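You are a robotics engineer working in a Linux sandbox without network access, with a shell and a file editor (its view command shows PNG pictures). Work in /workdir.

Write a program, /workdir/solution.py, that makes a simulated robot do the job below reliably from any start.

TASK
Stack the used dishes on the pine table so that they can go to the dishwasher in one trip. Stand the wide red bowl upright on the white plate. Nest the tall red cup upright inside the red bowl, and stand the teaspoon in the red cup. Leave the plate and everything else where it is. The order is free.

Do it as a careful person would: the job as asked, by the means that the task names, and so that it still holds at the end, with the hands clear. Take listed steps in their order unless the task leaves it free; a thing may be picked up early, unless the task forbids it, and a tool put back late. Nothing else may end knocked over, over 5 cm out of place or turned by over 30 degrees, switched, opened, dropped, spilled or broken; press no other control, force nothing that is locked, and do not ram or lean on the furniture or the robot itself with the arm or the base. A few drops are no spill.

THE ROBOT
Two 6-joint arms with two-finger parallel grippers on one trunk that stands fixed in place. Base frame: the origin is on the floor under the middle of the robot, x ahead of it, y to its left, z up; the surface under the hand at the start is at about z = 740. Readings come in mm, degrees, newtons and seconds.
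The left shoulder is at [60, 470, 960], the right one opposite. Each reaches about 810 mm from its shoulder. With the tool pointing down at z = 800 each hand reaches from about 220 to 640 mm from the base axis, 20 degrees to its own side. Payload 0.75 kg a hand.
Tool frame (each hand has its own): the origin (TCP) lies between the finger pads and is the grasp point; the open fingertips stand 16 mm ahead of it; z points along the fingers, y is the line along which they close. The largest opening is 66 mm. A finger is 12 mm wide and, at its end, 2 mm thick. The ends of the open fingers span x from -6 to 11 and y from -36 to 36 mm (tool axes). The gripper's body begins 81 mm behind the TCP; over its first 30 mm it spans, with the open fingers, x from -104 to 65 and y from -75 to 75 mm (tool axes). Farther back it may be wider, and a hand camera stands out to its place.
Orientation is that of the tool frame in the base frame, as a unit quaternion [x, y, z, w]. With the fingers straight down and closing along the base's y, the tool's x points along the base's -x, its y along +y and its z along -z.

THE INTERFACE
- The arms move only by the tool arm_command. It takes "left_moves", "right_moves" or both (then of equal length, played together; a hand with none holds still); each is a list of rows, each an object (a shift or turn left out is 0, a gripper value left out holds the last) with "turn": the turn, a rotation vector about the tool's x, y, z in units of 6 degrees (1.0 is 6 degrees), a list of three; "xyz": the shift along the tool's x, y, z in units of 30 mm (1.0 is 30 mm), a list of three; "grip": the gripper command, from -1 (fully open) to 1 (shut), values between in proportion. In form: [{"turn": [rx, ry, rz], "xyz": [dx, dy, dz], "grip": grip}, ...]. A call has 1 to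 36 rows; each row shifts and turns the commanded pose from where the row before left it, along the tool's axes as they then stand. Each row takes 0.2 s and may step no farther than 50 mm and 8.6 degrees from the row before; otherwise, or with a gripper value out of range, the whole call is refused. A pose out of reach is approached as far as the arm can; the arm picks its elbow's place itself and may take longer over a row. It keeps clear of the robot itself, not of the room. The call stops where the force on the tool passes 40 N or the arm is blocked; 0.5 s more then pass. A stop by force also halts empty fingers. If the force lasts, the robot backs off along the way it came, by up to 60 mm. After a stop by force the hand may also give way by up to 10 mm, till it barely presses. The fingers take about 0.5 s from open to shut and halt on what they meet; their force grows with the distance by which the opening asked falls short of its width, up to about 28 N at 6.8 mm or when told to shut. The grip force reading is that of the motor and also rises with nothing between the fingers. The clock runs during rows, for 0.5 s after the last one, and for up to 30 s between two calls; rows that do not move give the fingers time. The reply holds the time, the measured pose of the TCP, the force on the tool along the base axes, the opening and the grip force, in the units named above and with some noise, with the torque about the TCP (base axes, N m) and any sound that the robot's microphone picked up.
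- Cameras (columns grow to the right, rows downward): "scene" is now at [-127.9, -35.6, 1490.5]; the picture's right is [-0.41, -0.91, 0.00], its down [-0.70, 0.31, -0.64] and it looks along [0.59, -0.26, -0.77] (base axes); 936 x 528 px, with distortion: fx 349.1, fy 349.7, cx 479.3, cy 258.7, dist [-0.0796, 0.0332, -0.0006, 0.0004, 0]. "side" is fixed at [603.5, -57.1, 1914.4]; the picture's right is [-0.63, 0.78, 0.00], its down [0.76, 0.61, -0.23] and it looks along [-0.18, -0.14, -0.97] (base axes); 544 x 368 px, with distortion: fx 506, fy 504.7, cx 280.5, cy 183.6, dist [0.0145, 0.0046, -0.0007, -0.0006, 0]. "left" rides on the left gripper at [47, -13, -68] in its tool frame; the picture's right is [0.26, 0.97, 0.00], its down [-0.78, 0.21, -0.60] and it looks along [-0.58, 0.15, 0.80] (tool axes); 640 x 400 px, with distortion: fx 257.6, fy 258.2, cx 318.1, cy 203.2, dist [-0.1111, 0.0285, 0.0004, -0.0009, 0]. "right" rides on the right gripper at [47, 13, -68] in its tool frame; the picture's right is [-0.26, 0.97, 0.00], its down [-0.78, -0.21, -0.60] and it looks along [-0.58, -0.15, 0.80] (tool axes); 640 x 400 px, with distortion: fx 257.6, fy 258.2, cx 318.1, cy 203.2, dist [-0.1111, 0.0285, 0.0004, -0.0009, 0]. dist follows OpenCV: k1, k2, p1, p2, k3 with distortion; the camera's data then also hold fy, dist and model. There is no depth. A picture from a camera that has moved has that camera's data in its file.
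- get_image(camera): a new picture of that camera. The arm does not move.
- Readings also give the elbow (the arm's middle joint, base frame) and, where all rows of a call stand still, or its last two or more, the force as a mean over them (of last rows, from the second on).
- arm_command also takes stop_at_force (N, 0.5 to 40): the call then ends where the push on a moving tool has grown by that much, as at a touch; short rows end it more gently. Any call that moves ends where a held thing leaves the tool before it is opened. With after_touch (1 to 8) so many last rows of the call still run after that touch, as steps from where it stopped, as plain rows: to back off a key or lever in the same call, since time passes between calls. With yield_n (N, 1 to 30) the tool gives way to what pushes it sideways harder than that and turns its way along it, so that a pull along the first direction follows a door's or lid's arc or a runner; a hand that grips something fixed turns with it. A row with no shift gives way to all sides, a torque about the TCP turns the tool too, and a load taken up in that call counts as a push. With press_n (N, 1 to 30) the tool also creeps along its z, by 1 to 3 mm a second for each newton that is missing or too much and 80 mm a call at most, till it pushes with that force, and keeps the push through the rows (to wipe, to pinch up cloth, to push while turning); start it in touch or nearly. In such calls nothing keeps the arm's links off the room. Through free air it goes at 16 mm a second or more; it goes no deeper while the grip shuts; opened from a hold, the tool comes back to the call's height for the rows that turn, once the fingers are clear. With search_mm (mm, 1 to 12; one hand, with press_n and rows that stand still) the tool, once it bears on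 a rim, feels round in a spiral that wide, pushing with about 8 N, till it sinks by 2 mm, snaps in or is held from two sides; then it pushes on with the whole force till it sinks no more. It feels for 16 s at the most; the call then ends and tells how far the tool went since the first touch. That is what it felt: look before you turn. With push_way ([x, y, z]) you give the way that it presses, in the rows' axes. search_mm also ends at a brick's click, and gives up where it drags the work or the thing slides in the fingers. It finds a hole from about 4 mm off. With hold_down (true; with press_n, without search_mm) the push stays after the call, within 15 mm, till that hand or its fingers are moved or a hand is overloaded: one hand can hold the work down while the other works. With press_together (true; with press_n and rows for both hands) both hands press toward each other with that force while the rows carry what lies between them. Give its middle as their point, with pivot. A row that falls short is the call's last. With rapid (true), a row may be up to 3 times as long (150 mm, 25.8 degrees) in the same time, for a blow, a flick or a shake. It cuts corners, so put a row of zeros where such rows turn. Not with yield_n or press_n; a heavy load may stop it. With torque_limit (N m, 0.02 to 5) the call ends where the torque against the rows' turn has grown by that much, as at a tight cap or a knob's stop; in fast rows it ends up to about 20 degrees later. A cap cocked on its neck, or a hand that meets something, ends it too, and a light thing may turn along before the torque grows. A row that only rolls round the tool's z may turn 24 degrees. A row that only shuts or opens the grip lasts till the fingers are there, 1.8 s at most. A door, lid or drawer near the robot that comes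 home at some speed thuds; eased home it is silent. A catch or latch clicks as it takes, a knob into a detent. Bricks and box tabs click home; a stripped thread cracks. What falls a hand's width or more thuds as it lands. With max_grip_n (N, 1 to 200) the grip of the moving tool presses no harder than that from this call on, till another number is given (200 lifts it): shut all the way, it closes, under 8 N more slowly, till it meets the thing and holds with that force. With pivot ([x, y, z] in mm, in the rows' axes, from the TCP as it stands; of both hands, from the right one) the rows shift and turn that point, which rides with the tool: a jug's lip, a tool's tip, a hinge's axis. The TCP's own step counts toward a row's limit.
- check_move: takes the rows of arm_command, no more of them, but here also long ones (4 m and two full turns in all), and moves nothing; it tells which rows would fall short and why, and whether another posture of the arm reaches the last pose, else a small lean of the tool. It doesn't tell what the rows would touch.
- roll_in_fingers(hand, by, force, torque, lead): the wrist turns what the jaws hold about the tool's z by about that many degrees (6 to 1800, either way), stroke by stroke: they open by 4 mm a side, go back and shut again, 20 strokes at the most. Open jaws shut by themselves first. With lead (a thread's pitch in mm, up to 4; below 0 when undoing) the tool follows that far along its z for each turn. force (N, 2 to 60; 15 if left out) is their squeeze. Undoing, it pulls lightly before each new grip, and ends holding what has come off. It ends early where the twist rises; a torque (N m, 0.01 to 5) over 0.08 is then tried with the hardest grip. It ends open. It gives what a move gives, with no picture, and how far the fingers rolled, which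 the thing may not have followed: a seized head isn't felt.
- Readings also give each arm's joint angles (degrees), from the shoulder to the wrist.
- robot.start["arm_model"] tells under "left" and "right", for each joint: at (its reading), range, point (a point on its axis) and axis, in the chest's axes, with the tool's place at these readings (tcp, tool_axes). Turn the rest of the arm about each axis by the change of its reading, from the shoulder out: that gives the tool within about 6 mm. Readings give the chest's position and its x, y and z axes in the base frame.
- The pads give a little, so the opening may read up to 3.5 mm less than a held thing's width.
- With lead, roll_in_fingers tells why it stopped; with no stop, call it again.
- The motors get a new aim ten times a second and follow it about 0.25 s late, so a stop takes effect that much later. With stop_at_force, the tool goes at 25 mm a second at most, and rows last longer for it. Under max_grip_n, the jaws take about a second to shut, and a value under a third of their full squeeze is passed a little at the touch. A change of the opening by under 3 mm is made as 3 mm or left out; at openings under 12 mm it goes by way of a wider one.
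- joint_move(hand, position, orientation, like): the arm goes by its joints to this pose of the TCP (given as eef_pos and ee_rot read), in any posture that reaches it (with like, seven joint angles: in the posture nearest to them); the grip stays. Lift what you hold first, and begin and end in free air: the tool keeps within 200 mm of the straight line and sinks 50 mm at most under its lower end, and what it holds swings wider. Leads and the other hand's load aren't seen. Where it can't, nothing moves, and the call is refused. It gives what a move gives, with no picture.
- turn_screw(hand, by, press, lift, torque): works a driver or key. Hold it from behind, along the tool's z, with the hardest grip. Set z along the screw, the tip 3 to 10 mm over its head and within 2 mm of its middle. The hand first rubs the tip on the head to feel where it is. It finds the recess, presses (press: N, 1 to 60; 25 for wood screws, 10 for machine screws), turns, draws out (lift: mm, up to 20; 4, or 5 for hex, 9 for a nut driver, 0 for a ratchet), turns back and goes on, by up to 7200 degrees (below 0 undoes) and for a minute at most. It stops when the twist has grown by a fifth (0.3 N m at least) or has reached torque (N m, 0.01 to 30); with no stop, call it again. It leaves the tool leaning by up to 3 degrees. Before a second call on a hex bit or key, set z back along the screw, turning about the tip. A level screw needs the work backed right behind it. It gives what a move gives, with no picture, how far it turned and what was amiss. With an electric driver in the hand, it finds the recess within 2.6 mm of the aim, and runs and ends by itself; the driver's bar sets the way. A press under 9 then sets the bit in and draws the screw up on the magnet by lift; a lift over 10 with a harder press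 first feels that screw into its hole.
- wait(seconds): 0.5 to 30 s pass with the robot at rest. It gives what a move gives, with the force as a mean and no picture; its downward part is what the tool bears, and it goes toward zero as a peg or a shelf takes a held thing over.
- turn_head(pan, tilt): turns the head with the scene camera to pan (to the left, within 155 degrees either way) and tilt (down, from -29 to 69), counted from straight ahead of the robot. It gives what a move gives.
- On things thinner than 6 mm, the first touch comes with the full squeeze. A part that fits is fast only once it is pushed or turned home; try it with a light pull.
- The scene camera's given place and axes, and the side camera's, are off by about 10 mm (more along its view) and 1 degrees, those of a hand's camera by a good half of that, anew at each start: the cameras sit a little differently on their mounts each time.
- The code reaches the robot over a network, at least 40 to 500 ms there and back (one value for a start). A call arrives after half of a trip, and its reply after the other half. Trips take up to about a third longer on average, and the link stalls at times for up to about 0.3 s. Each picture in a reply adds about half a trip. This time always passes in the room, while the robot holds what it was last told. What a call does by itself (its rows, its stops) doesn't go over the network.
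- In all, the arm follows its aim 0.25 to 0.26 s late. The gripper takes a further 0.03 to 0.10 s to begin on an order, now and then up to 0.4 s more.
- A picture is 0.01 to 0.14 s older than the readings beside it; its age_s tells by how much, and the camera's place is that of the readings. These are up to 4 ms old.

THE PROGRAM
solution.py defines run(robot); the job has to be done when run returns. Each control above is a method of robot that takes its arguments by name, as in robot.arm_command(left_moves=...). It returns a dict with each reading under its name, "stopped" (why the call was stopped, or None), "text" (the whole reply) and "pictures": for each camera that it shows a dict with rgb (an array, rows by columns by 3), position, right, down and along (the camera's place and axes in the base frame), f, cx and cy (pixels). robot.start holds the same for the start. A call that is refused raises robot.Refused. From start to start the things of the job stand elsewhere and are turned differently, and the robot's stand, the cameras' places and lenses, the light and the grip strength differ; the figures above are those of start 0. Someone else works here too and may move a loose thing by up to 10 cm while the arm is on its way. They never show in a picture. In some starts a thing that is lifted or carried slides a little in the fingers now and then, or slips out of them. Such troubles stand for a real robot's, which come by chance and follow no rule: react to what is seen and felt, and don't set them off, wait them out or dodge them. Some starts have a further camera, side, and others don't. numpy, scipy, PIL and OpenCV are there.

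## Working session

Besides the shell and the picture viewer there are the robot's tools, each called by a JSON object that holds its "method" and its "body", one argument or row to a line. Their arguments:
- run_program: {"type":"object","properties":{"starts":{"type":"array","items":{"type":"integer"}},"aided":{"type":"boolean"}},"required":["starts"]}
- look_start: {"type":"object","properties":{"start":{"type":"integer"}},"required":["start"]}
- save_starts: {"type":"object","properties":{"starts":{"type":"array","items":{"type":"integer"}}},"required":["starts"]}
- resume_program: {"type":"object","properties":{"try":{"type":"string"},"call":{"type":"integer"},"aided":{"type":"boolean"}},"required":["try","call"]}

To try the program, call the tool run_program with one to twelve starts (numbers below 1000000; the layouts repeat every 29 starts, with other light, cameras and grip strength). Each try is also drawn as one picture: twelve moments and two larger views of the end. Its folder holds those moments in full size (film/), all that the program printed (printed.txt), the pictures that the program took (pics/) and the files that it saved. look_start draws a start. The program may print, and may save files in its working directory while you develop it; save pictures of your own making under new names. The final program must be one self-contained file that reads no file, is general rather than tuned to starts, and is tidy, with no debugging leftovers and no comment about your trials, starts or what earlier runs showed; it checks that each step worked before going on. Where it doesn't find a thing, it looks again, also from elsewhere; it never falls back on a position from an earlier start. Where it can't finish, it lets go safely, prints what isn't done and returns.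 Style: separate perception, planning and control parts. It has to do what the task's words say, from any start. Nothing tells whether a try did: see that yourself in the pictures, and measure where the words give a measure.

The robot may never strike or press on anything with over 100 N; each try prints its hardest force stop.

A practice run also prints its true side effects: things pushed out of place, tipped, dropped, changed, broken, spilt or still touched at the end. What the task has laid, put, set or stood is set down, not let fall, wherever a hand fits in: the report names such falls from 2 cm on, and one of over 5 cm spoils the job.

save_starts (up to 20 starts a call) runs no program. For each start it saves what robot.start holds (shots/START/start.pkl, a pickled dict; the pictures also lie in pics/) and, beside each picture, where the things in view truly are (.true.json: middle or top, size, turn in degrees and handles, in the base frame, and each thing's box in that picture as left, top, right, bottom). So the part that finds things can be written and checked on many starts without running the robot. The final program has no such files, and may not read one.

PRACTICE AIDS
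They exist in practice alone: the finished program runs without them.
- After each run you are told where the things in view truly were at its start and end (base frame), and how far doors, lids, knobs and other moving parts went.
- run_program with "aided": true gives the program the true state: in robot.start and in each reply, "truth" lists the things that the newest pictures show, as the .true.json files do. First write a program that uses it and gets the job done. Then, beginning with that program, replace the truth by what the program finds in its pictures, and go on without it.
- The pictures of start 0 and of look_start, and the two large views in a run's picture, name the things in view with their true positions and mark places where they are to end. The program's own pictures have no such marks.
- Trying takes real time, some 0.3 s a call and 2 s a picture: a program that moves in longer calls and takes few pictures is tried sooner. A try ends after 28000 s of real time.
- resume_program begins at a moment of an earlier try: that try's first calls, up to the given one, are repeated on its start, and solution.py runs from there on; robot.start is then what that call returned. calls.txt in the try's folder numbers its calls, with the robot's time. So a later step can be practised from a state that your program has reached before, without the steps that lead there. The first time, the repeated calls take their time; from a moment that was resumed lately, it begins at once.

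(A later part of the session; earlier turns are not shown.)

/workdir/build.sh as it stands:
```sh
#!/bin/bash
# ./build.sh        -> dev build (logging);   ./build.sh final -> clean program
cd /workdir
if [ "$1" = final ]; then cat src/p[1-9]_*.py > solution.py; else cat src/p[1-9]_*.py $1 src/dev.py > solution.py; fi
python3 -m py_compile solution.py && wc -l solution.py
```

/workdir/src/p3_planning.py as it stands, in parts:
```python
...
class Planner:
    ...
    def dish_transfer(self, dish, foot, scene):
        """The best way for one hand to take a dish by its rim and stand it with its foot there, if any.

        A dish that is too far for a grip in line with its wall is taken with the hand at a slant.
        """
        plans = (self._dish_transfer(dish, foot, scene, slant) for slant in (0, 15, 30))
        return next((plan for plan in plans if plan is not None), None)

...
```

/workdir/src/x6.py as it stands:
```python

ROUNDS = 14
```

```bash
cd /workdir && cat src/p5_job.py
```

```text
# ======================================================================================
# The job
# ======================================================================================

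ROUNDS = 20  # the most steps that are tried, repeats included
SPOON_SEEN = 0.28  # the least likeness that counts as a sight of the spoon
STEPS = {BOWL: "standing the bowl on the plate", CUP: "nesting the cup upright in the bowl"}
LAST_GAP = 11.0  # at this height over its seat a dish is centred for the last time


class Job:
    def __init__(self, robot):
        self.body = Body(robot)
        self.rig, self.arms = self.body.rig, self.body.arms
        self.planner = Planner(self.rig)
        self.scene = Scene()
        self.load = None
        self.table_votes, self.table = 0, None
        self.doubted = []  # poses at which the spoon seemed to lie but could not be taken
        self.head = None  # where the scene camera is, once the cameras are calibrated
        self.setbacks = 0  # rounds that have failed in a row
        self.spoon_let_go = self.was_unstacked = False

    def work(self):
        """Look, do the next step that is not done, and so on until all are done."""
        for _ in range(ROUNDS):
            self.planner.variety = min(3.0 * max(self.setbacks - 1, 0), 9)
            try:
                self.withdraw()
                step = self.next_step()
                if step is None:
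                    print("Done: the bowl is on the plate, the cup in the bowl and the spoon in the cup.")
                    return
                step()
                self.setbacks = 0
            except Exception as trouble:  # whatever it was, the next round begins by emptying the hands safely
                print(f"Trying again: {trouble}")
                self.setbacks += 1
        self.give_up()

    def next_step(self):
        """Look at the table and tell what is to be done next, if anything."""
        if self.head is None:
            self.calibrate()
        views = self.survey()
        spoon_on_plate = self.scene.spoon_near(self.scene.seat(BOWL), BOWL.rim + 15)
        if not self.scene.seated(BOWL):
            return self.move_spoon if spoon_on_plate else partial(self.move_dish, BOWL)
        if not self.scene.seated(CUP):
            return partial(self.move_dish, CUP)
        if self.setbacks >= 3 and not self.was_unstacked and (spoon_on_plate or self.scene.spoon is None):
            return self.unstack
        return self.move_spoon if self.locate_spoon(views) else None

    def give_up(self):
        """Empty the hands, take a last look and tell what is not done."""
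        for attempt in range(4):
            try:
                if attempt and self.load:
                    self.let_go()
                self.withdraw()
                self.see_dishes(self.look(), (PLATE, BOWL, CUP), insist=False)
                break
            except Exception as trouble:
                print(f"Could not withdraw: {trouble}")
        last = "making sure that the spoon stands in the cup" if self.spoon_let_go else "standing the spoon in the cup"
        print("Not done: " + "; ".join([STEPS[shape] for shape in self.scene.unseated()] + [last]) + ".")

    def let_go(self):
        """Lower what is held straight down until it rests on something, and open the hand."""
        arm = self.arms[self.load.side]
        for _ in range(15):
            if arm.touch_down() < 5:
                break
        arm.grip(OPENING[CUP])
        self.load = None

    # ---- Holding ---------------------------------------------------------------------

    def take_hold(self, load):
        """Shut the fingers; unless they plainly meet a rim or the spoon's edges, open them again on the spot."""
        arm = self.arms[load.side]
        opening, self.load = arm.opening, load
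        arm.grip(0)
        if not (arm.pinches() and (THINNEST if load.shape else EDGEWISE) < arm.opening < THICKEST):
            arm.grip(opening)
            self.load = None
            raise Trouble(f"the {load.side} hand has no good grip")

    def holds(self):
        """Whether the load is in the hand. A thin thing may sink into the pads, so in doubt the cameras decide."""
        shape, arm = self.load.shape, self.arms[self.load.side]
        if arm.pinches():
            return True
        if shape is None:
            return find_held_spoon(self.look(), arm.pose, self.load.grip)[1] > 2 * SPOON_SEEN
        return shape in self.see_dishes(self.look()) and shape.distance(carry(self.load.grip, PINCH[None]))[0] < 6

    def check_hold(self):
        if not self.holds():
            raise Trouble(f"the {self.load.side} hand has lost its load")

    # ---- Moving about ----------------------------------------------------------------

    def travel(self, side, joints, pace=FAST, load=None):
        arm, other = self.arms[side], self.arms[other_side(side)]
        start = arm.command - arm.trim
        if not np.allclose(joints, start, atol=1):
            path = self.planner.travel(side, start, joints, self.scene, arm.opening, other.joints, load)
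            arm.trim = SAG
            arm.follow(path, pace)
        if load is None:
            arm.renew_command()

    def withdraw(self):
        """Set down whatever is held and bring both arms home with open hands, the lower one first."""
        self.part_hands()
        if self.load and (self.load.shape is None or self.holds()):  # the spoon may be there unseen
            self.put_aside()
        self.load = None
        for side in sorted(SIDES, key=lambda side: self.arms[side].pose[2, 3]):
            self.travel(side, self.planner.home(side))
            if self.arms[side].opening < FULL_OPENING - 3:
                self.arms[side].grip(FULL_OPENING)

    def part_hands(self):
        """If the hands are close together, draw back each one that holds nothing."""
        for side, arm in self.arms.items():
            if self.planner.apart(side, arm.joints, self.arms[other_side(side)].joints) < 25:
                if not (self.load and self.load.side == side):
                    arm.back_off()

    def watch(self, plan, target, start):
        """Bring the free hand to where it sees the place of the work."""
        side = other_side(plan.side)
        joints, sweep = self.arms[side].joints, np.r_[[self.arms[plan.side].joints], plan.sweep[::3], plan.sweep[-1:]]
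        self.travel(side, self.planner.lookout(side, joints, target, sweep, self.scene, self.head, [target, start]))

    # ---- Looking ---------------------------------------------------------------------

    def look(self, cameras=("scene", *SIDES)):
        return [self.body.look(camera) for camera in cameras]

    def see_dishes(self, views, needed=(), insist=True):
        """Bring the dishes in the scene up to date; the needed ones should be in sight."""
        held = None
        if self.load and self.load.shape:
            tool = self.arms[self.load.side].pose
            held = Dish(self.load.shape, tool @ inverse(self.load.grip), (6, 6, 5))
        found = find_dishes(self.rig, views, self.scene.dishes, held, needed)
        self.scene.dishes.update(found)
        if held and held.shape in found:
            self.load.grip = inverse(found[held.shape].pose) @ self.arms[self.load.side].pose
        for shape in needed:
            if insist and shape not in found:
                raise Trouble(f"the {shape.name} is not in sight")
        return found

    def see_stack(self, views):
        """Make sure that the dishes still stand in one another. Returns the cup."""
        cup = self.see_dishes(views, [CUP])[CUP]
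        if self.scene.unseated():
            raise Trouble("the stack has been disturbed")
        return cup

    def see_spoon(self, views):
        pose, score = find_spoon(views, self.table, self.scene.dishes[PLATE], self.doubted)
        self.scene.spoon = pose if score > 1.2 * SPOON_SEEN * np.sqrt(len(views)) else None

    def calibrate(self):
        """Learn where the hands and cameras truly are, from several views of the dishes."""
        for pan in (0, 25, -25):
            self.body.turn_head(pan, HEAD_TILT)
            overview = self.body.look("scene")
            if len(self.see_dishes([overview])) == 3:
                break
        if len(self.scene.dishes) < 2:
            raise Trouble("the dishes are not in sight")
        middle = np.mean([dish.foot for dish in self.scene.dishes.values()], 0) + 40 * Z
        views = [overview]
        for side, arm in self.arms.items():
            used, other = [], self.arms[other_side(side)]
            for _ in range(3):
                if used:
                    self.travel(side, self.planner.new_viewpoint(side, middle, used, self.scene, other.joints))
                used.append(arm.joints)
                views.append(self.body.look(side))
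                displacement, contrast = find_mount(views[-1], arm.kinematics.forward(arm.joints), arm.opening)
                if contrast > 0.35:
                    self.rig.learn_mount(side, displacement)
                dishes = list(self.scene.dishes.values())
                turns = [np.zeros(3), self.rig.aim(views[-1], dishes)]
                fitted, _ = self.rig.fit([overview, views[-1]], dishes, True, turns)
                self.scene.dishes = {dish.shape: dish for dish in fitted}
            self.travel(side, self.planner.home(side))
        for view in views:
            self.rig.place(view)
        self.table_votes = witnesses(views[1:], FLOOR_PLAN, self.scene.dishes.values())
        self.head = overview.eye

    def other_views(self):
        """Fresh views from other places, one after the other; both hands stay at home between them."""
        middle = np.array([450, 0, TABLE_Z + 40])
        used = {side: [self.planner.home(side)] for side in SIDES}
        for side, across in zip(SIDES * 3, (150, -150, -50, 50, 300, -300)):
            used[side].append(self.planner.new_viewpoint(side, middle + across * Y, used[side], self.scene,
                                                         self.arms[other_side(side)].joints))
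            self.travel(side, used[side][-1])
            view = self.body.look(side)
            self.travel(side, self.planner.home(side))
            yield view

    def survey(self):
        """Find the dishes, the table, the spoon if it shows, and the other things. Returns the views."""
        views = self.look()
        elsewhere = self.other_views()
        while len(self.see_dishes(views, (PLATE, BOWL, CUP), insist=False)) < 3:
            views.append(next(elsewhere, None))
            if views[-1] is None:
                raise Trouble("not all dishes are in sight")
        dishes = self.scene.dishes.values()
        self.table_votes = self.table_votes + witnesses(views, FLOOR_PLAN, dishes)
        self.table = find_table(*self.table_votes)
        self.scene.clutter = find_clutter(views, self.table, dishes)
        self.scene.spots = FLOOR_PLAN[::4, ::4][(self.table[::4, ::4] > 90) & (FLOOR_PLAN[::4, ::4, 0] < 650)]
        self.see_spoon(views)
        return views

    def locate_spoon(self, views):
        """Find the spoon. Returns true if it lies on the table, false if it stands in the cup."""
        if (self.spoon_let_go or self.scene.spoon is None) and self.spoon_stands():
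            return False
        self.spoon_let_go = False
        elsewhere = self.other_views()
        while self.scene.spoon is None:
            views.append(next(elsewhere, None))
            if views[-1] is None:
                raise Trouble("the spoon is not in sight")
            self.see_spoon(views)
        return True

    def spoon_stands(self):
        """Look into the cup from above."""
        for side, joints in self.planner.views_into(self.scene.dishes[CUP], self.scene):
            self.travel(side, joints)
            views = self.look(("scene", side))
            cup = self.see_stack(views)
            self.travel(side, self.planner.home(side))
            cover = floor_cover(views[1], cup)
            if cover is not None and cover > 0.1:
                return True
        return False

    # ---- Dishes ----------------------------------------------------------------------

    def move_dish(self, shape):
        if shape is BOWL and self.scene.rests_in(CUP, BOWL):
            return self.move_aside(CUP)
        dish, seat = self.scene.dishes[shape], self.scene.seat(shape)
        plan = self.planner.dish_transfer(dish, seat, self.scene)
        if plan is None:
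            return self.move_aside(shape)
        if plan.slack < 8 + 6 * self.setbacks:  # it may go better in two legs
            relay = self.planner.dish_relay(dish, self.scene)
            if relay is not None and relay.slack > plan.slack + 4:
                return self.move_aside(shape, relay)
        self.watch(plan, seat + 0.6 * shape.height * Z, dish.foot + 40 * Z)
        self.take_dish(shape, plan)
        self.seat_dish(shape, plan.goal @ plan.grip)

    def move_aside(self, shape, plan=None):
        """Stand a dish on the table, where it can well be taken again."""
        dish = self.scene.dishes[shape]
        plan = plan or self.planner.dish_relay(dish, self.scene)
        if plan is None:
            raise Trouble(f"no hand can take the {shape.name}")
        self.watch(plan, plan.goal[:3, 3] + 0.6 * shape.height * Z, dish.foot + 40 * Z)
        self.take_dish(shape, plan)
        self.stand_dish(plan.goal[:3, 3], plan.goal @ plan.grip)

    def unstack(self):
        """Clear the plate, since the bowl may cover the spoon."""
        for shape in (CUP, BOWL):
            self.move_aside(shape)
            self.withdraw()
            self.survey()
        self.was_unstacked, self.doubted = True, []

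    def take_dish(self, shape, plan):
        arm = self.arms[plan.side]

        def checked(tolerance):
            """The pose that the dish will take in the fingers, after another look."""
            before = self.scene.dishes[shape].pose
            dish = self.see_dishes(self.look(("scene", plan.side)), [shape])[shape]
            if dish.moved_from(before) > tolerance:
                raise Trouble(f"the {shape.name} has moved")
            return dish.pose @ plan.tipping

        standoff = self.scene.dishes[shape].pose @ plan.tipping @ plan.standoff
        self.travel(plan.side, self.rig.joints_for(plan.side, standoff))
        pose = checked(20)
        arm.grip(OPENING[shape])
        arm.reach(pose @ plan.standoff, tolerance=4)
        arm.reach(pose @ plan.grip, tolerance=3.5)
        pose = checked(10)
        arm.settle(pose @ plan.grip, tolerance=3)
        self.take_hold(Load(plan.side, shape, inverse(pose) @ arm.pose))
        arm.reach(shift(20 * Z) @ arm.pose, tolerance=6)

    def carry_dish(self, pose):
        arm, other = self.arms[self.load.side], self.arms[other_side(self.load.side)]
        start = arm.pose @ inverse(self.load.grip)
        arm.follow(self.planner.carry_route(self.load, start, pose, self.scene, other.joints), STEADY)

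    def seat_dish(self, shape, aim):
        """Carry the held dish over its support, looking again at every stop, and set it down."""
        support, arm = SUPPORT[shape], self.arms[self.load.side]
        for stop in range(10):
            self.check_hold()
            dish = self.see_dishes(self.look(), [shape, support])[shape]
            if support in SUPPORT and not self.scene.seated(support):
                raise Trouble(f"the {support.name} has left its place")
            seat = self.scene.seat(shape)
            aside, height = np.hypot(*(dish.foot - seat)[:2]), (dish.foot - seat)[2]
            far = aside > 18 or dish.tilt > 15
            goal = self.planner.dish_landing(self.load, seat, self.scene, aim, HOVER[shape] if far else 0)
            aim = goal @ self.load.grip
            if far:
                self.carry_dish(shift(HOVER[shape] * Z) @ goal)
            elif height > LAST_GAP + 6 or max(aside, dish.tilt) > 1.5 + 0.1 * PLAY[shape] + 0.3 * max(stop - 4, 0):
                if height > 3 * LAST_GAP:
                    arm.reach(shift(height * Z) @ aim, tolerance=4)
                arm.reach(shift(max(height / 4, LAST_GAP) * Z) @ aim, tolerance=1.5)
            elif support is PLATE:
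                return self.set_dish_down(goal)
            else:  # a press on the bowl's sloping wall would tip it
                arm.reach(shift(min(2 + 2 * aside - height, 0) * Z) @ arm.pose, CREEP, tries=2)
                return self.release_dish()
        raise Trouble(f"the {shape.name} does not come to rest over the {support.name}")

    def set_dish_down(self, goal):
        """Lower the held dish by feel onto something flat."""
        shape, arm = self.load.shape, self.arms[self.load.side]
        for slack in (4, 6, 9):
            arm.touch_down()
            self.check_hold()
            dish = self.see_dishes(self.look(), [shape])[shape]
            if dish.foot[2] - goal[2, 3] < slack:
                return self.release_dish()
        raise Trouble(f"the {shape.name} does not go down")

    def release_dish(self):
        shape, grip, arm = self.load.shape, self.load.grip, self.arms[self.load.side]
        arm.grip(OPENING[shape])
        self.load = None
        arm.rise_to(arm.pose @ inverse(grip) @ shift(APPROACH * rim_way(shape, grip)) @ grip)

    def put_aside(self):
        """Set the held thing down on a free part of the table."""
        side, shape, arm = self.load.side, self.load.shape, self.arms[self.load.side]
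        self.travel(other_side(side), self.planner.home(other_side(side)))
        if shape:
            return self.stand_dish(self.planner.free_spots(shape, self.scene.without(shape), 60), arm.pose)
        goal = self.planner.table_landing(self.load, self.scene, arm.pose)
        if goal is None:
            return self.let_go()
        self.lay_spoon(goal)

    def stand_dish(self, spots, aim):
        """Stand the held dish on the table, at the spot that keeps the tool nearest to its aim."""
        shape, arm = self.load.shape, self.arms[self.load.side]
        for height in (30, 10):
            self.check_hold()
            self.see_dishes(self.look(), [shape], insist=False)
            goal = self.planner.dish_landing(self.load, spots, self.scene, aim, height)
            aim = goal @ self.load.grip
            if height > 10:
                self.carry_dish(shift(height * Z) @ goal)
            arm.reach(shift(height * Z) @ aim, tolerance=3)
        self.set_dish_down(goal)

    # ---- The spoon -------------------------------------------------------------------

    def move_spoon(self):
        """Stand the spoon in the cup; if it lies badly for that, or the stack is not ready, lay it elsewhere."""
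        insertions = {side: self.planner.insertions(side, self.scene) for side in SIDES}
        direct = None if self.scene.unseated() else self.planner.spoon_pickup(self.scene, insertions)
        plan = direct or self.planner.spoon_relocation(self.scene, insertions)
        self.doubted.append(self.scene.spoon)
        if plan is None:
            raise Trouble("no hand can take the spoon")
        self.take_spoon(plan)
        self.doubted.clear()
        if direct is None:
            return self.lay_spoon(plan.goal)
        onward = self.hand_over(insertions[other_side(plan.side)])
        self.watch(onward, self.scene.dishes[CUP].foot + CUP.height * Z, self.scene.dishes[CUP].foot + 240 * Z)
        self.stand_spoon(onward.goal)

    def take_spoon(self, plan):
        arm, plate = self.arms[plan.side], self.scene.dishes[PLATE]
        self.travel(plan.side, self.rig.joints_for(plan.side, self.scene.spoon @ plan.standoff))
        views = self.look([plan.side])
        pose, score = refine_spoon(views, self.scene.spoon, plate, 21)
        if score < max(SPOON_SEEN, refine_spoon(views, turned_round(self.scene.spoon), plate, 21)[1]):
            raise Trouble("the spoon does not lie as it seemed to")
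        if self.planner.table_merit(plan.side, (pose @ plan.grip)[None], self.scene) < -4:
            raise Trouble("the spoon has moved")
        arm.grip(40)
        arm.reach(shift(14 * Z) @ pose @ plan.grip, tolerance=3)
        pose, score = refine_spoon(self.look([plan.side]), pose, plate, 3)
        if score < SPOON_SEEN / 2:
            raise Trouble("the spoon has moved")
        arm.grip(SPOON_OPENING)
        arm.reach(shift(8 * Z) @ pose @ plan.grip, tolerance=3)
        arm.touch_down()
        arm.ease_off()
        deeper = max((pose @ plan.grip - arm.pose)[2, 3], 0)  # under a propped spoon the tips find the table lower down
        self.take_hold(Load(plan.side, None, shift(-deeper * Z) @ plan.grip))
        arm.line(spoon_lift(pose, self.scene.dishes[BOWL]) @ arm.pose, SLOW)
        self.check_hold()

    def carry_spoon(self, pose):
        side = self.load.side
        self.travel(side, self.rig.joints_for(side, pose @ self.load.grip), STEADY, self.load)

    def lay_spoon(self, goal):
        arm, grip = self.arms[self.load.side], self.load.grip
        self.carry_spoon(shift(45 * Z) @ goal)
        arm.reach(shift(12 * Z) @ goal @ grip, tolerance=4)
        arm.touch_down()
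        arm.ease_off()
        arm.grip(SPOON_OPENING)
        self.load = None
        arm.rise_to(shift(50 * Z) @ arm.pose)

    def seen_grip(self, views):
        """The way in which the hand is seen to hold the spoon, or else the way in which it last did."""
        seen, score = find_held_spoon(views, self.arms[self.load.side].pose, self.load.grip)
        return seen if score > SPOON_SEEN else self.load.grip

    def hand_over(self, insertions):
        """Pass the spoon to the other hand, which takes it by the handle. Returns that hand's plan."""
        giver, taker = self.arms[self.load.side], self.arms[other_side(self.load.side)]
        pose, plan = self.planner.handover(self.load, giver.pose @ inverse(self.load.grip), insertions, self.scene)
        if plan is None:
            raise Trouble("the spoon cannot be handed over")
        self.carry_spoon(pose)
        self.check_hold()
        taker.grip(HANDOVER_OPENING)
        self.travel(taker.side, self.rig.joints_for(taker.side, giver.pose @ inverse(self.load.grip) @ plan.standoff))
        self.check_hold()
        self.load.grip = self.seen_grip(self.look())
        if giver.opening < EDGEWISE or hands_gap(self.load.grip, plan.grip) < 6:
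            raise Trouble("the spoon has shifted in the fingers")
        pose = giver.pose @ inverse(self.load.grip)
        taker.reach(pose @ plan.standoff, tolerance=4)
        taker.reach(pose @ plan.grip, tolerance=2.5)
        taker.grip(0)
        if not (taker.pinches() and taker.opening < EDGEWISE):
            raise Trouble(f"the {taker.side} hand has missed the handle")
        self.load = Load(taker.side, None, inverse(pose) @ taker.pose)
        giver.back_off()
        self.check_hold()
        self.load.grip = self.seen_grip(self.look())
        return plan

    def spoon_landing(self):
        """Look at the cup and at how the spoon hangs. Returns its grip and where to let it go."""
        side, arm = self.load.side, self.arms[self.load.side]
        views = self.look()
        self.see_stack(views)
        for grip in (self.seen_grip([view for view in views if view.camera != side]), self.load.grip):
            goal = self.planner.cup_landing(replace(self.load, grip=grip), self.scene, arm.pose)
            if goal is not None:
                return grip, goal
        raise Trouble(f"the {side} hand cannot bring the spoon into the cup")

    def stand_spoon(self, goal):
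        """Carry the held spoon over the cup, centre its tip, and lower it in."""
        arm = self.arms[self.load.side]
        self.carry_spoon(over_cup(self.scene.dishes[CUP], goal))
        for _ in range(5):
            self.check_hold()
            grip, goal = self.spoon_landing()
            hover = over_cup(self.scene.dishes[CUP], goal) @ grip
            miss = np.linalg.norm(np.subtract(*carry(np.array([hover, arm.pose]) @ inverse(grip), SPOON_TIP[None])))
            if miss > 40:
                self.carry_spoon(hover @ inverse(self.load.grip))
                continue
            arm.reach(hover, tolerance=3)
            if miss < 14:
                break
        else:
            raise Trouble("the spoon does not come to rest over the cup")
        self.check_hold()
        self.spoon_let_go = True
        arm.reach(shift(20 * Z) @ goal @ grip, tolerance=2.5)
        arm.reach(goal @ grip, CREEP, tries=2)
        arm.grip(SPOON_RELEASE)
        self.load = None
        arm.rise_to(shift(60 * Z) @ arm.pose)


def run(robot):
    Job(robot).work()
```

```bash
cd /workdir && cat t58.py && cat src/p4_control.py
```

```text
from t53 import *
P,sc=fresh(26); k=P.rig.kinematics['right']
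for sh,ds in ((BOWL,range(750,841,15)),(CUP,range(690,811,15))):
    row=[]
    for d in ds:
        foot=k.shoulder*[1,1,0]+[d*np.cos(.45),d*np.sin(.45),740]; s=Scene({sh:Dish(sh,shift(foot))})
        p=P.dish_transfer(s.dishes[sh],np.array([480,-200,740.]),s)
        if p:
            room=min(sh.distance(carry(p.tipping@shift(u*APPROACH*rim_way(sh,p.grip))@p.grip,finger_points(OPENING[sh],1.5))).min() for u in np.linspace(0,1,12))
            row.append(f"{d}: sl{np.linalg.norm(rotvec_of(p.tipping)):.0f} s{p.slack:.0f} dep{sh.height-p.grip[2,3]:.0f} room{room:.0f}")
        else: row.append(f"{d}:none")
    print(sh.name,' | '.join(row))
G=np.concatenate([neck_grips(NECK + off, span(67.5, 7.5), span(32, 8)) for off in (0, -16, -32, 16)])
for rel in (0,45,90,135,180):
    print(rel,' '.join(f"{d}:{P.table_merit('right',lying_spoon([*(k.shoulder[:2]+[d*np.cos(.45),d*np.sin(.45)]),np.degrees(.45)+rel])@G,Scene()).max():.0f}" for d in range(680,801,20)))
# ======================================================================================
# Control
# ======================================================================================

FAST, STEADY, SLOW, CREEP = 36.0, 20.0, 10.0, 4.0  # mm a row
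TOUCH = 3.0  # N
STIFFNESS = 1.0  # N for each mm that the command lies beyond the hand
SAG = np.array([0, -0.7, 0, 0, 0, 0])  # degrees by which the joints are aimed off, to bear the arm's weight
THINNEST, THICKEST = 0.6, 12.0  # what the opening reads on a rim or a handle
EDGEWISE = 3.4  # it reads more on the edges of the spoon, and less on its faces
HEAD_TILT = 52.0


class Arm:
    """One arm. Poses are where the hand truly is, by the rig's estimate."""

    def __init__(self, body, side):
        self.body, self.side = body, side
        self.kinematics = body.rig.kinematics[side]
        self.command = self.joints  # the joint angles that the motors aim at
        self.trim = SAG  # added to a command, against sag and friction
        self.drifted = False

    def reading(self, name):
        return self.body.readings[f"{self.side}_{name}"]

    @property
    def joints(self):
        return np.array(self.reading("joint angles"))[Kinematics.JOINTS]

    @property
    def pose(self):
        return self.body.rig.hand_pose(self.side, self.joints)

    @property
    def aim(self):
        """The pose that the hand has last been sent to."""
        return self.body.rig.hand_pose(self.side, self.command - self.trim)

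    @property
    def opening(self):
        return self.reading("grip_width")

    def send(self, rows, **options):
        self.body.readings = self.body.robot.arm_command(**{f"{self.side}_moves": rows}, **options)
        if self.body.readings["stopped"] or "out of reach" in self.body.readings["text"]:
            self.abort(self.body.readings["stopped"] or "out of reach")

    def abort(self, reason):
        """A move has ended early: go on from where the arm is."""
        self.command, self.trim, self.drifted = self.joints, np.zeros(6), True
        raise Trouble(f"the {self.side} arm stopped: {reason}")

    def follow(self, waypoints, pace):
        """Move through joint angles, at pace mm a row."""
        if waypoints is None:
            raise Trouble(f"the {self.side} arm has no free way")
        corners = np.r_[[self.command], np.atleast_2d(waypoints) + self.trim]
        if not np.isfinite(corners).all():
            raise Trouble(f"out of the {self.side} arm's reach")
        dense = resample(corners, np.arange(len(corners)), np.linspace(0, len(corners) - 1, 12 * len(corners) - 11))
        shifts, turns = self._steps(dense)
        effort = np.maximum(np.linalg.norm(shifts, axis=1), 5 * np.linalg.norm(turns, axis=1)) / pace
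        effort = np.r_[0, np.cumsum(effort + 1e-6)]
        path = resample(dense, effort, np.linspace(0, effort[-1], int(effort[-1]) + 2))
        rows = [{"xyz": (d / 30).tolist(), "turn": (r / 6).tolist()} for d, r in zip(*self._steps(path))]
        for first in range(0, len(rows), 36):
            self.send(rows[first:first + 36])
        self.command = path[-1]
        miss = inverse(self.aim) @ self.pose
        if np.linalg.norm(miss[:3, 3]) > 50 or np.linalg.norm(rotvec_of(miss)) > 10:
            self.abort("far from its aim")

    def _steps(self, path):
        poses = self.kinematics.forward(path)
        steps = inverse(poses[:-1]) @ poses[1:]
        return steps[:, :3, 3], rotvec_of(steps)

    def line(self, pose, pace):
        """Move the hand in a straight line."""
        self.follow(self.body.rig.joints_for(self.side, blend(self.aim, pose, np.linspace(0.125, 1, 8))), pace)

    def settle(self, pose, tolerance=2.0, tries=4):
        """In free air, trim the command until the readings show the hand at the pose."""
        wanted = self.body.rig.joints_for(self.side, pose)
        for _ in range(tries):
            miss = inverse(pose) @ self.pose
            if np.linalg.norm(miss[:3, 3]) < tolerance and np.linalg.norm(rotvec_of(miss)) < tolerance:
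                return
            self.trim = np.clip(self.trim + 0.8 * (wanted - self.joints), -3, 3)
            self.follow(wanted, SLOW)

    def reach(self, pose, pace=SLOW, **limits):
        self.line(pose, pace)
        self.settle(pose, **limits)

    def rise_to(self, pose):
        """Leave a thing. The arm trails most on its way up, so it is first seen to rise."""
        self.reach(shift(12 * Z) @ self.pose, tolerance=7)
        self.reach(pose, tolerance=10)

    def back_off(self):
        """Open the hand and draw it back along its fingers."""
        self.grip(max(HANDOVER_OPENING, self.opening))
        self.reach(self.pose @ shift(-12 * Z), tolerance=7)
        self.line(self.aim @ shift((12 - APPROACH) * Z), STEADY)

    def touch_down(self):
        """Sink, by some 25 mm at most, until the hand or its load bears lightly on something. Returns how far."""
        before, aim = self.pose, self.aim
        down = self.kinematics.forward(self.command)[:3, :3].T @ -Z
        self.send([{}] * 8, press_n=TOUCH, push_way=down.tolist())
        sunk = before[2, 3] - self.pose[2, 3]
        lowered = self.body.rig.joints_for(self.side, shift(-(sunk + TOUCH / STIFFNESS) * Z) @ aim)
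        if np.isfinite(lowered).all():
            self.command = lowered + self.trim
        self.drifted = True
        return sunk

    def renew_command(self):
        """A press moves the motors' aim by an untold amount; in free air, give them a known one."""
        if self.drifted:
            pose = self.kinematics.forward(self.command)
            self.body.readings = self.body.robot.joint_move(
                hand=self.side, position=pose[:3, 3].tolist(),
                orientation=Rotation.from_matrix(pose[:3, :3]).as_quat().tolist())
            self.drifted = False

    def ease_off(self):
        """Take the push off fingertips that rest on the table, so that they can slide."""
        self.line(shift(5 * Z) @ self.aim, CREEP)

    def grip(self, opening):
        """Move the fingers; if they catch on what the tips rest on, the stop frees them for a second go."""
        rows = [{"grip": 1 - 2 * opening / FULL_OPENING}]
        try:
            self.send(rows)
        except Trouble:
            self.send(rows)

    def pinches(self):
        """Whether the shut fingers have something between them; in doubt they are shut once more."""
        if not THINNEST < self.opening < THICKEST:
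            self.grip(0)
        return self.opening > THINNEST


class Body:
    """The robot with its newest readings, its cameras and the rig that calibrates them."""

    def __init__(self, robot):
        self.robot, self.readings = robot, robot.start
        chest = np.array(robot.start["chest position"])
        self.rig = Rig({side: Kinematics(robot.start["arm_model"][side], chest) for side in SIDES})
        self.arms = {side: Arm(self, side) for side in SIDES}

    def look(self, camera):
        picture = self.robot.get_image(camera=camera)["pictures"][camera]
        view = View(camera, picture, self.arms[camera].joints if camera in SIDES else None)
        return self.place(view)

    def place(self, view):
        self.rig.place(view)
        balls, fingers = [], []
        for side, arm in self.arms.items():
            balls.append(self.rig.kinematics[side].links(arm.joints))
            if side != view.camera:
                balls.append(as_balls(carry(arm.pose, HAND_BALLS[:, :3]), HAND_BALLS[:, 3]))
            points = finger_points(arm.opening)
            for finger in (points[points[:, 1] * sign >= 0] for sign in (-1, 1)):
                if (carry(inverse(view.pose) @ arm.pose, finger)[:, 2] > 0).all() or side == view.camera:
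                    fingers.append(carry(arm.pose, finger))
        view.mark_robot(np.concatenate(balls), fingers)
        return view

    def turn_head(self, pan, tilt):
        self.readings = self.robot.turn_head(pan=pan, tilt=tilt)
```

```bash
cd /workdir && cat src/p1_geometry.py
```

```text
"""Stack the dishes: the bowl on the plate, the cup in the bowl, the teaspoon in the cup.

Parts: geometry and models, perception, planning, control, and the job itself.
Units are mm and degrees; poses are 4 x 4 matrices in the base frame.
"""
from dataclasses import dataclass, field, replace
from functools import partial
from itertools import product

import cv2
import numpy as np
from scipy.spatial import cKDTree
from scipy.spatial.transform import Rotation

# ======================================================================================
# Geometry and models
# ======================================================================================

X, Y, Z = np.eye(3)
SIDES = ("left", "right")
TABLE_Z = 740.0
PLATFORM_TOP, PLATFORM_FRONT = 833.0, 192.0  # the slab that the arms stand on
TRUNK_FRONT = 25.0


class Trouble(Exception):
    """A step did not work; the job looks again and tries anew."""


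def other_side(side):
    return SIDES[1 - SIDES.index(side)]


def unit(v):
    return v / np.maximum(np.linalg.norm(v, axis=-1, keepdims=True), 1e-9)


def grid(*axes):
    """All combinations of the values on the axes, one to a row."""
    return np.stack(np.meshgrid(*axes, indexing="ij"), -1).reshape(-1, len(axes)).astype(float)


def span(half, step):
    return np.arange(-half, half + step / 2, step)


def shift(offset):
    offset = np.asarray(offset, float)
    pose = np.tile(np.eye(4), offset.shape[:-1] + (1, 1))
    pose[..., :3, 3] = offset
    return pose


def spin(rotvec):
    """The pose that turns by a rotation vector."""
    rotvec = np.asarray(rotvec, float)
    pose = shift(np.zeros(rotvec.shape))
    matrices = Rotation.from_rotvec(np.nan_to_num(rotvec).reshape(-1, 3), degrees=True).as_matrix()
    pose[..., :3, :3] = matrices.reshape(rotvec.shape + (3,))
    return pose


def turn(axis, angle):
    return spin(np.asarray(angle, float)[..., None] * axis)


def rotvec_of(pose):
    return Rotation.from_matrix(pose[..., :3, :3]).as_rotvec(degrees=True)


def inverse(pose):
    back = shift(np.zeros(pose.shape[:-2] + (3,)))
    back[..., :3, :3] = np.swapaxes(pose[..., :3, :3], -1, -2)
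    return back @ shift(-pose[..., :3, 3])


def carry(pose, points):
    """Points (n, 3) given in the frames of the poses, in the base frame."""
    return points @ np.swapaxes(pose[..., :3, :3], -1, -2) + pose[..., None, :3, 3]


def twist_about(point, twist):
    """The motion that turns by twist[:3] about the point and shifts by twist[3:]."""
    return shift(point + twist[3:]) @ spin(twist[:3]) @ shift(-point)


def blend(start, end, parts):
    """Poses on the straight way from one pose to another."""
    parts = np.asarray(parts, float)[:, None]
    poses = start @ spin(parts * rotvec_of(inverse(start) @ end))
    poses[:, :3, 3] = start[:3, 3] + parts * (end[:3, 3] - start[:3, 3])
    return poses


def resample(rows, marks, at):
    """Interpolate the rows, which belong to the marks, at other marks."""
    return np.stack([np.interp(at, marks, column) for column in np.transpose(rows)], -1)


def angle_between(a, b):
    return np.degrees(np.arccos(np.clip(np.sum(unit(a) * unit(b), -1), -1, 1)))


def upright_to(axis):
    """The least turn that takes z to the axis."""
    return spin(unit(np.cross(Z, axis) + 1e-7 * X) * np.asarray(angle_between(axis, Z))[..., None])


def as_balls(points, radius=0.0):
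    return np.concatenate([points, np.broadcast_to(radius, points.shape[:-1])[..., None]], -1)


def circle(radius, height, count):
    a = np.arange(count) * 2 * np.pi / count
    return np.c_[radius * np.cos(a), radius * np.sin(a), np.full(count, float(height))]


@dataclass(frozen=True)
class Shape:
    """A dish as a thin shell of revolution about z, with its foot at z = 0."""

    name: str
    colour: str
    heights: tuple
    radii: tuple
    floor_radius: float
    floor_height: float

    @property
    def height(self):
        return self.heights[-1]

    @property
    def rim(self):
        return self.radii[-1]

    def radius(self, z):
        return np.interp(z, self.heights, self.radii)

    def slope(self, z):
        return (self.radius(z + 1) - self.radius(z - 1)) / 2

    def skin(self, scale=1.0):
        """Points spread over the wall."""
        levels = np.linspace(3, self.height - 1, 6)
        return np.concatenate([circle(self.radius(z) * scale, z, 16) for z in levels])

    def distance(self, points):
        """Distance from points in the dish's frame to its wall or floor."""
        z, r = points[..., 2], np.hypot(points[..., 0], points[..., 1])
        beyond = np.maximum(np.maximum(z - self.height, -z), 0)
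        wall = np.hypot(beyond, r - self.radius(z) + WALL / 2) - WALL / 2
        floor = np.hypot(np.maximum(r - self.floor_radius, 0),
                         np.maximum(np.maximum(z - self.floor_height, -z), 0))
        return np.minimum(wall, floor)


WALL = 2.5
PLATE = Shape("plate", "white", (0, 7, 20), (60, 70, 99.7), 62, 6.5)
BOWL = Shape("bowl", "red", (0, 6, 15, 25, 40, 55, 72, 89),
             (28, 29.7, 31.2, 34.2, 40.3, 46.4, 53.9, 63.1), 26.3, 8)
CUP = Shape("cup", "red", (0, 6, 40, 75, 110, 146), (28.4, 31.5, 32.7, 33.5, 34.3, 35.5), 28.4, 7)
SUPPORT = {BOWL: PLATE, CUP: BOWL}
SEAT = {BOWL: 6.5, CUP: 19.0}  # height of a dish's foot over the foot of its support
PLAY = {BOWL: 20.0, CUP: 10.0}  # how far from the middle of its support a dish may stand


@dataclass
class Dish:
    """A dish, and how sure its pose is: across (mm), in height (mm) and in tilt (degrees)."""

    shape: Shape
    pose: np.ndarray
    doubt: tuple = (30.0, 0.3, 0.1)

    @property
    def foot(self):
        return self.pose[:3, 3]

    @property
    def tilt(self):
        return angle_between(self.pose[:3, 2], Z)

    def local(self, points):
        return (points - self.foot) @ self.pose[:3, :3]

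    def unspun(self):
        """The same dish, in a frame that is not turned about its axis."""
        return replace(self, pose=shift(self.foot) @ upright_to(self.pose[:3, 2]))

    def moved_from(self, pose):
        """How far the foot or the rim lies from where it would in another pose."""
        axis = np.array([0 * Z, self.shape.height * Z])
        return np.linalg.norm(carry(self.pose, axis) - carry(pose, axis), axis=1).max()


# The spoon's frame has its origin under the handle's end, x toward its bowl and z up.
# Its cross-sections are: x, half its width, z.
SPOON = np.array([[0, 3.5, 2.5], [10, 4.7, 2], [22, 4.8, 2.3], [50, 3.9, 7.2], [86, 2.4, 13], [96, 4, 11.5],
                  [103, 10, 10.5], [111, 13.6, 10], [119, 14.5, 10], [127, 12.8, 10], [135, 8, 10], [140, 2, 10]])
SPOON_TIP = SPOON[-1] * [1, 0, 1]
SPOON_MIDDLE = np.array([70.0, 0, 0])
SPOON_BALANCE = 79.0  # x of its centre of mass


def spoon_axis(x):
    """Points on the spoon's middle line."""
    return np.stack([x, 0 * x, np.interp(x, SPOON[:, 0], SPOON[:, 2])], -1)


def spoon_points():
    """Points along both edges of the spoon."""
    return np.r_[SPOON, SPOON * [1, -1, 1]]


# The hand in the tool frame. A finger's cross-sections are: z, least x, greatest x, thickness.
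FULL_OPENING = 66.0
FINGER = np.array([[16, -1, 9, 2], [0, -4, 13, 7], [-20, -10, 18, 14], [-40, -21, 27, 24],
                   [-60, -28, 28, 27]], float)
FINGER_OUTLINE = np.array([[-6, 0, -14], [-0.7, 0, 16], [8.9, 0, 16], [8.9, 1.6, 16], [16.3, 11, -14]])
PAD_X = 4.0
PINCH = np.array([PAD_X, 0, 4])  # where the pads hold the spoon
HAND_BALLS = np.array(
    [[0, y, -88, 27] for y in (-58, -30, 0, 30, 58)]
    + [[50, y, -78, 17] for y in (-13, 13)]
    + [[-88, 0, -113, 32], [-50, 0, -115, 25], [0, 0, -125, 38], [0, 0, -165, 40], [0, 0, -200, 42]],
    float)


def finger_points(opening, step=5.0):
    """Points along the edges of both fingers."""
    z = np.arange(16, -61, -step)
    low, high, thick = (np.interp(-z, -FINGER[:, 0], FINGER[:, k]) for k in (1, 2, 3))
    return np.concatenate([np.c_[x, sign * (opening / 2 + y), z]
                           for x in (low, high) for y in (0 * z, thick) for sign in (-1, 1)])


class Kinematics:
    """A six-joint arm with a roll, pitch, roll wrist. All methods take batches."""

    JOINTS = [0, 1, 3, 4, 5, 6]  # the third of the seven readings is a fixed joint
    LINK_TO_TOOL = turn(Y, 90)

    def __init__(self, model, chest):
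        points, axes = np.array(model["point"]), np.array(model["axis"])
        self.shoulder = points[1] + chest
        upper = points[3] - points[1]
        self.upper = np.linalg.norm(upper)
        self.fore = np.linalg.norm(points[5] - points[3])
        self.hand = np.linalg.norm(model["tcp"] - points[5])
        self.sense = np.sign(axes[0][2])
        self.crank = np.degrees(np.arcsin(unit(upper) @ np.cross(axes[1], Z))) - model["at"][1]
        self.low, self.high = np.array(model["range"])[self.JOINTS].T

    def frames(self, q):
        """The frame after each joint, with x along the link, and last the tool's."""
        waist = shift(self.shoulder) @ turn(Z, self.sense * q[..., 0])
        upper = waist @ turn(Y, q[..., 1] + self.crank - 90)
        fore = upper @ shift(self.upper * X) @ turn(Y, q[..., 2] - self.crank)
        rolled = fore @ shift(self.fore * X) @ turn(X, self.sense * q[..., 3])
        pitched = rolled @ turn(Y, q[..., 4])
        hand = pitched @ turn(X, self.sense * q[..., 5])
        return waist, upper, fore, rolled, pitched, hand, hand @ shift(self.hand * X) @ self.LINK_TO_TOOL

    def forward(self, q):
        return self.frames(q)[-1]

    def links(self, q):
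        """Balls that cover the upper arm and the forearm."""
        _, upper, fore, *_ = self.frames(q)
        parts = np.linspace(0.15, 1, 6)[:, None] * X
        return as_balls(np.concatenate([carry(upper, parts * self.upper), carry(fore, parts * self.fore)], -2), 48.0)

    def twists(self, q, point):
        """For each joint, the turn and the shift of the point that one degree gives (6 x 6)."""
        columns = []
        for frame, axis in zip(self.frames(q), (Z * self.sense, Y, Y, X * self.sense, Y, X * self.sense)):
            axis = frame[:3, :3] @ axis
            columns.append(np.r_[axis, np.radians(np.cross(axis, point - frame[:3, 3]))])
        return np.array(columns).T

    def solve(self, pose):
        """Joint angles for a pose of the tool, elbow up and wrist bent down; NaN out of reach."""
        wrist = pose[..., :3, 3] - self.hand * pose[..., :3, 2] - self.shoulder
        reach = np.linalg.norm(wrist, axis=-1)
        reach = np.where((reach < self.upper + self.fore) & (reach > 100), reach, np.nan)
        waist = np.degrees(np.arctan2(wrist[..., 1], wrist[..., 0]))
        lift = np.arccos((self.upper**2 + reach**2 - self.fore**2) / (2 * self.upper * reach))
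        bend = np.arccos((reach**2 - self.upper**2 - self.fore**2) / (2 * self.upper * self.fore))
        shoulder = 90 - np.degrees(np.arcsin(wrist[..., 2] / reach) + lift) - self.crank
        elbow = np.degrees(bend) + self.crank
        rest = turn(Y, 90 - shoulder - elbow) @ turn(Z, -waist) @ pose @ inverse(self.LINK_TO_TOOL)
        pitch = np.degrees(np.arccos(np.clip(rest[..., 0, 0], -1, 1)))
        roll = np.degrees(np.arctan2(rest[..., 1, 0], -rest[..., 2, 0]))
        twist = np.degrees(np.arctan2(rest[..., 0, 1], rest[..., 0, 2]))
        return np.stack([self.sense * waist, shoulder, elbow, self.sense * roll, pitch, self.sense * twist], -1)


@dataclass
class Load:
    """A thing in a hand: a dish's shape, or None for the spoon, and the tool's pose in its frame."""

    side: str
    shape: Shape
    grip: np.ndarray

    def points(self, tool):
        """Points that the thing takes up, for poses of the tool; the spoon may also swing down."""
        if self.shape:
            return carry(tool @ inverse(self.grip), self.shape.skin())
        overhang = SPOON_TIP[0] - 2 * carry(self.grip, PINCH[None])[0, 0]
        plumb = carry(tool, PINCH[None]) - np.linspace(0, 1.2 * max(overhang, 0), 5)[:, None] * Z
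        plumb[..., 2] = np.maximum(plumb[..., 2], TABLE_Z + 40)
        return np.concatenate([carry(tool @ inverse(self.grip), spoon_points()), plumb], -2)


@dataclass
class Scene:
    """What is known to be on the table."""

    dishes: dict = field(default_factory=dict)  # Shape -> Dish
    spoon: np.ndarray = None  # its pose, if it has been seen lying
    clutter: cKDTree = None  # points that fill the other things
    spots: np.ndarray = None  # points on the table, well inside its edge

    def seat(self, shape):
        """Where a dish's foot belongs."""
        return self.dishes[SUPPORT[shape]].foot + SEAT[shape] * Z

    def seated(self, shape):
        """Whether a dish stands upright in the middle of its support."""
        if shape not in self.dishes or SUPPORT[shape] not in self.dishes:
            return False
        dish = self.dishes[shape]
        miss = dish.foot - self.seat(shape)
        return np.hypot(*miss[:2]) < PLAY[shape] and abs(miss[2]) < 9 and dish.tilt < 7

    def unseated(self):
        """The dishes that are not yet in their places, the lower one first."""
        return [shape for shape in (BOWL, CUP) if not self.seated(shape)]

    def rests_in(self, shape, other):
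        """Whether one dish is in or over another."""
        return np.hypot(*self.dishes[other].local(self.dishes[shape].foot)[:2]) < other.rim

    def spoon_near(self, places, distance):
        """Whether the spoon is known to lie within that distance of each place on the table."""
        if self.spoon is None:
            return np.zeros(places.shape[:-1], bool)
        return cKDTree(carry(self.spoon, spoon_points())[:, :2]).query(places[..., :2])[0] < distance

    def without(self, *shapes):
        return replace(self, dishes={shape: dish for shape, dish in self.dishes.items() if shape not in shapes})

    def clearance(self, balls):
        """Least distance from balls (..., n, 4) to the platform and the things on the table."""
        points = np.nan_to_num(balls[..., :3])
        gaps = np.hypot(np.maximum(points[..., 0] - PLATFORM_FRONT, 0), np.maximum(points[..., 2] - PLATFORM_TOP, 0))
        for dish in self.dishes.values():
            gaps = np.minimum(gaps, dish.shape.distance(dish.local(points)))
        if self.clutter is not None:
            gaps = np.minimum(gaps, self.clutter.query(points, distance_upper_bound=100)[0])
        return (gaps - balls[..., 3]).min(-1)
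```

```bash
cd /workdir && sed -i 's/for slant in (0, 15, 30))/for slant in (0, 10, 18, 26))/' src/p3_planning.py && ./build.sh src/x6.py && sed -i 's/range(750,841,15)/range(750,811,6)/; s/range(690,811,15)/range(660,751,10)/' t58.py && head -20 t53.py && time python3 t58.py | head -2 | tr '|' '\n'
```

```text
2268 solution.py
from t44 import *
def fresh(st):
    P,sc,t=scene_of(st); tr=truth(st)
    sc.dishes={sh:Dish(sh,shift([*tr[n]['centre'][:2],740])) for n,sh in NM.items()}
    return P,sc
def slack(P,plan,dish):
    sh=dish.shape
    poses=[dish.pose@plan.grip,dish.pose@plan.standoff,plan.goal@plan.grip,shift(HOVER[sh]*Z)@plan.goal@plan.grip]
    return P.ease(P.rig.joints_for(plan.side,np.array(poses))).round()
if __name__=='__main__':
  for st in range(int(sys.argv[1]),29,2):
    P,sc=fresh(st); out=f"{st:2d} pl{sc.dishes[PLATE].foot[:2]}"; t0=time.time()
    for sh in (BOWL,CUP):
        p=P.dish_transfer(sc.dishes[sh],sc.seat(sh),sc)
        out+=f" | {sh.name}{sc.dishes[sh].foot[:2]} "+(f"{p.side[0]} m{p.merit:.0f} {slack(P,p,sc.dishes[sh])}" if p else 'NONE')
        sc.dishes[sh]=Dish(sh,shift(sc.seat(sh)))
    print(out,f'{time.time()-t0:.1f}s',flush=True)
bowl 750: sl0 s2 dep18 room11 
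 756: sl0 s3 dep14 room6 
 762: sl0 s2 dep14 room6 
 768: sl18 s4 dep16 room14 
 774: sl18 s2 dep16 room14 
 780: sl18 s0 dep16 room14 
 786: sl26 s0 dep16 room11 
 792:none 
 798:none 
 804:none 
 810:none
cup 660: sl0 s14 dep10 room5 
 670: sl0 s8 dep10 room5 
 680: sl0 s19 dep1 room6 
 690: sl0 s17 dep1 room6 
 700: sl0 s14 dep1 room6 
 710: sl0 s10 dep1 room6 
 720: sl0 s3 dep1 room6 
 730:none 
 740:none 
 750:none
real	0m1.460s
user	0m1.503s
sys	0m0.115s
```

{"method": "run_program", "body": {
  "starts": [142],
  "aided": true
}}

```text
start 142: the program ran to its end; ended at 637 s after 436 calls; force stops 0; side effects: none; picture: runs/039_start142/film.png
truly, at the start (base frame, mm): red bowl middle [694.0, -168.0, 785.0], turned -7.0 degrees; side plate middle [429.0, -20.0, 750.0], turned -145.0 degrees; red cup middle [558.0, -289.0, 813.0], turned -6.0 degrees; teaspoon middle [670.0, 214.0, 747.0], turned 95.0 degrees
truly, at the end (base frame, mm): red bowl middle [431.0, -15.0, 791.0], turned 10.0 degrees; side plate middle [429.0, -20.0, 750.0], turned -145.0 degrees; red cup middle [431.0, -16.0, 840.0], turned -38.0 degrees; teaspoon middle [436.0, -1.0, 839.0], turned -105.0 degrees
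Trying again: the left hand has no good grip
Trying again: the spoon does not lie as it seemed to
Trying again: the left hand has no good grip
Trying again: the spoon does not lie as it seemed to
Done: the bowl is on the plate, the cup in the bowl and the spoon in the cup.
```

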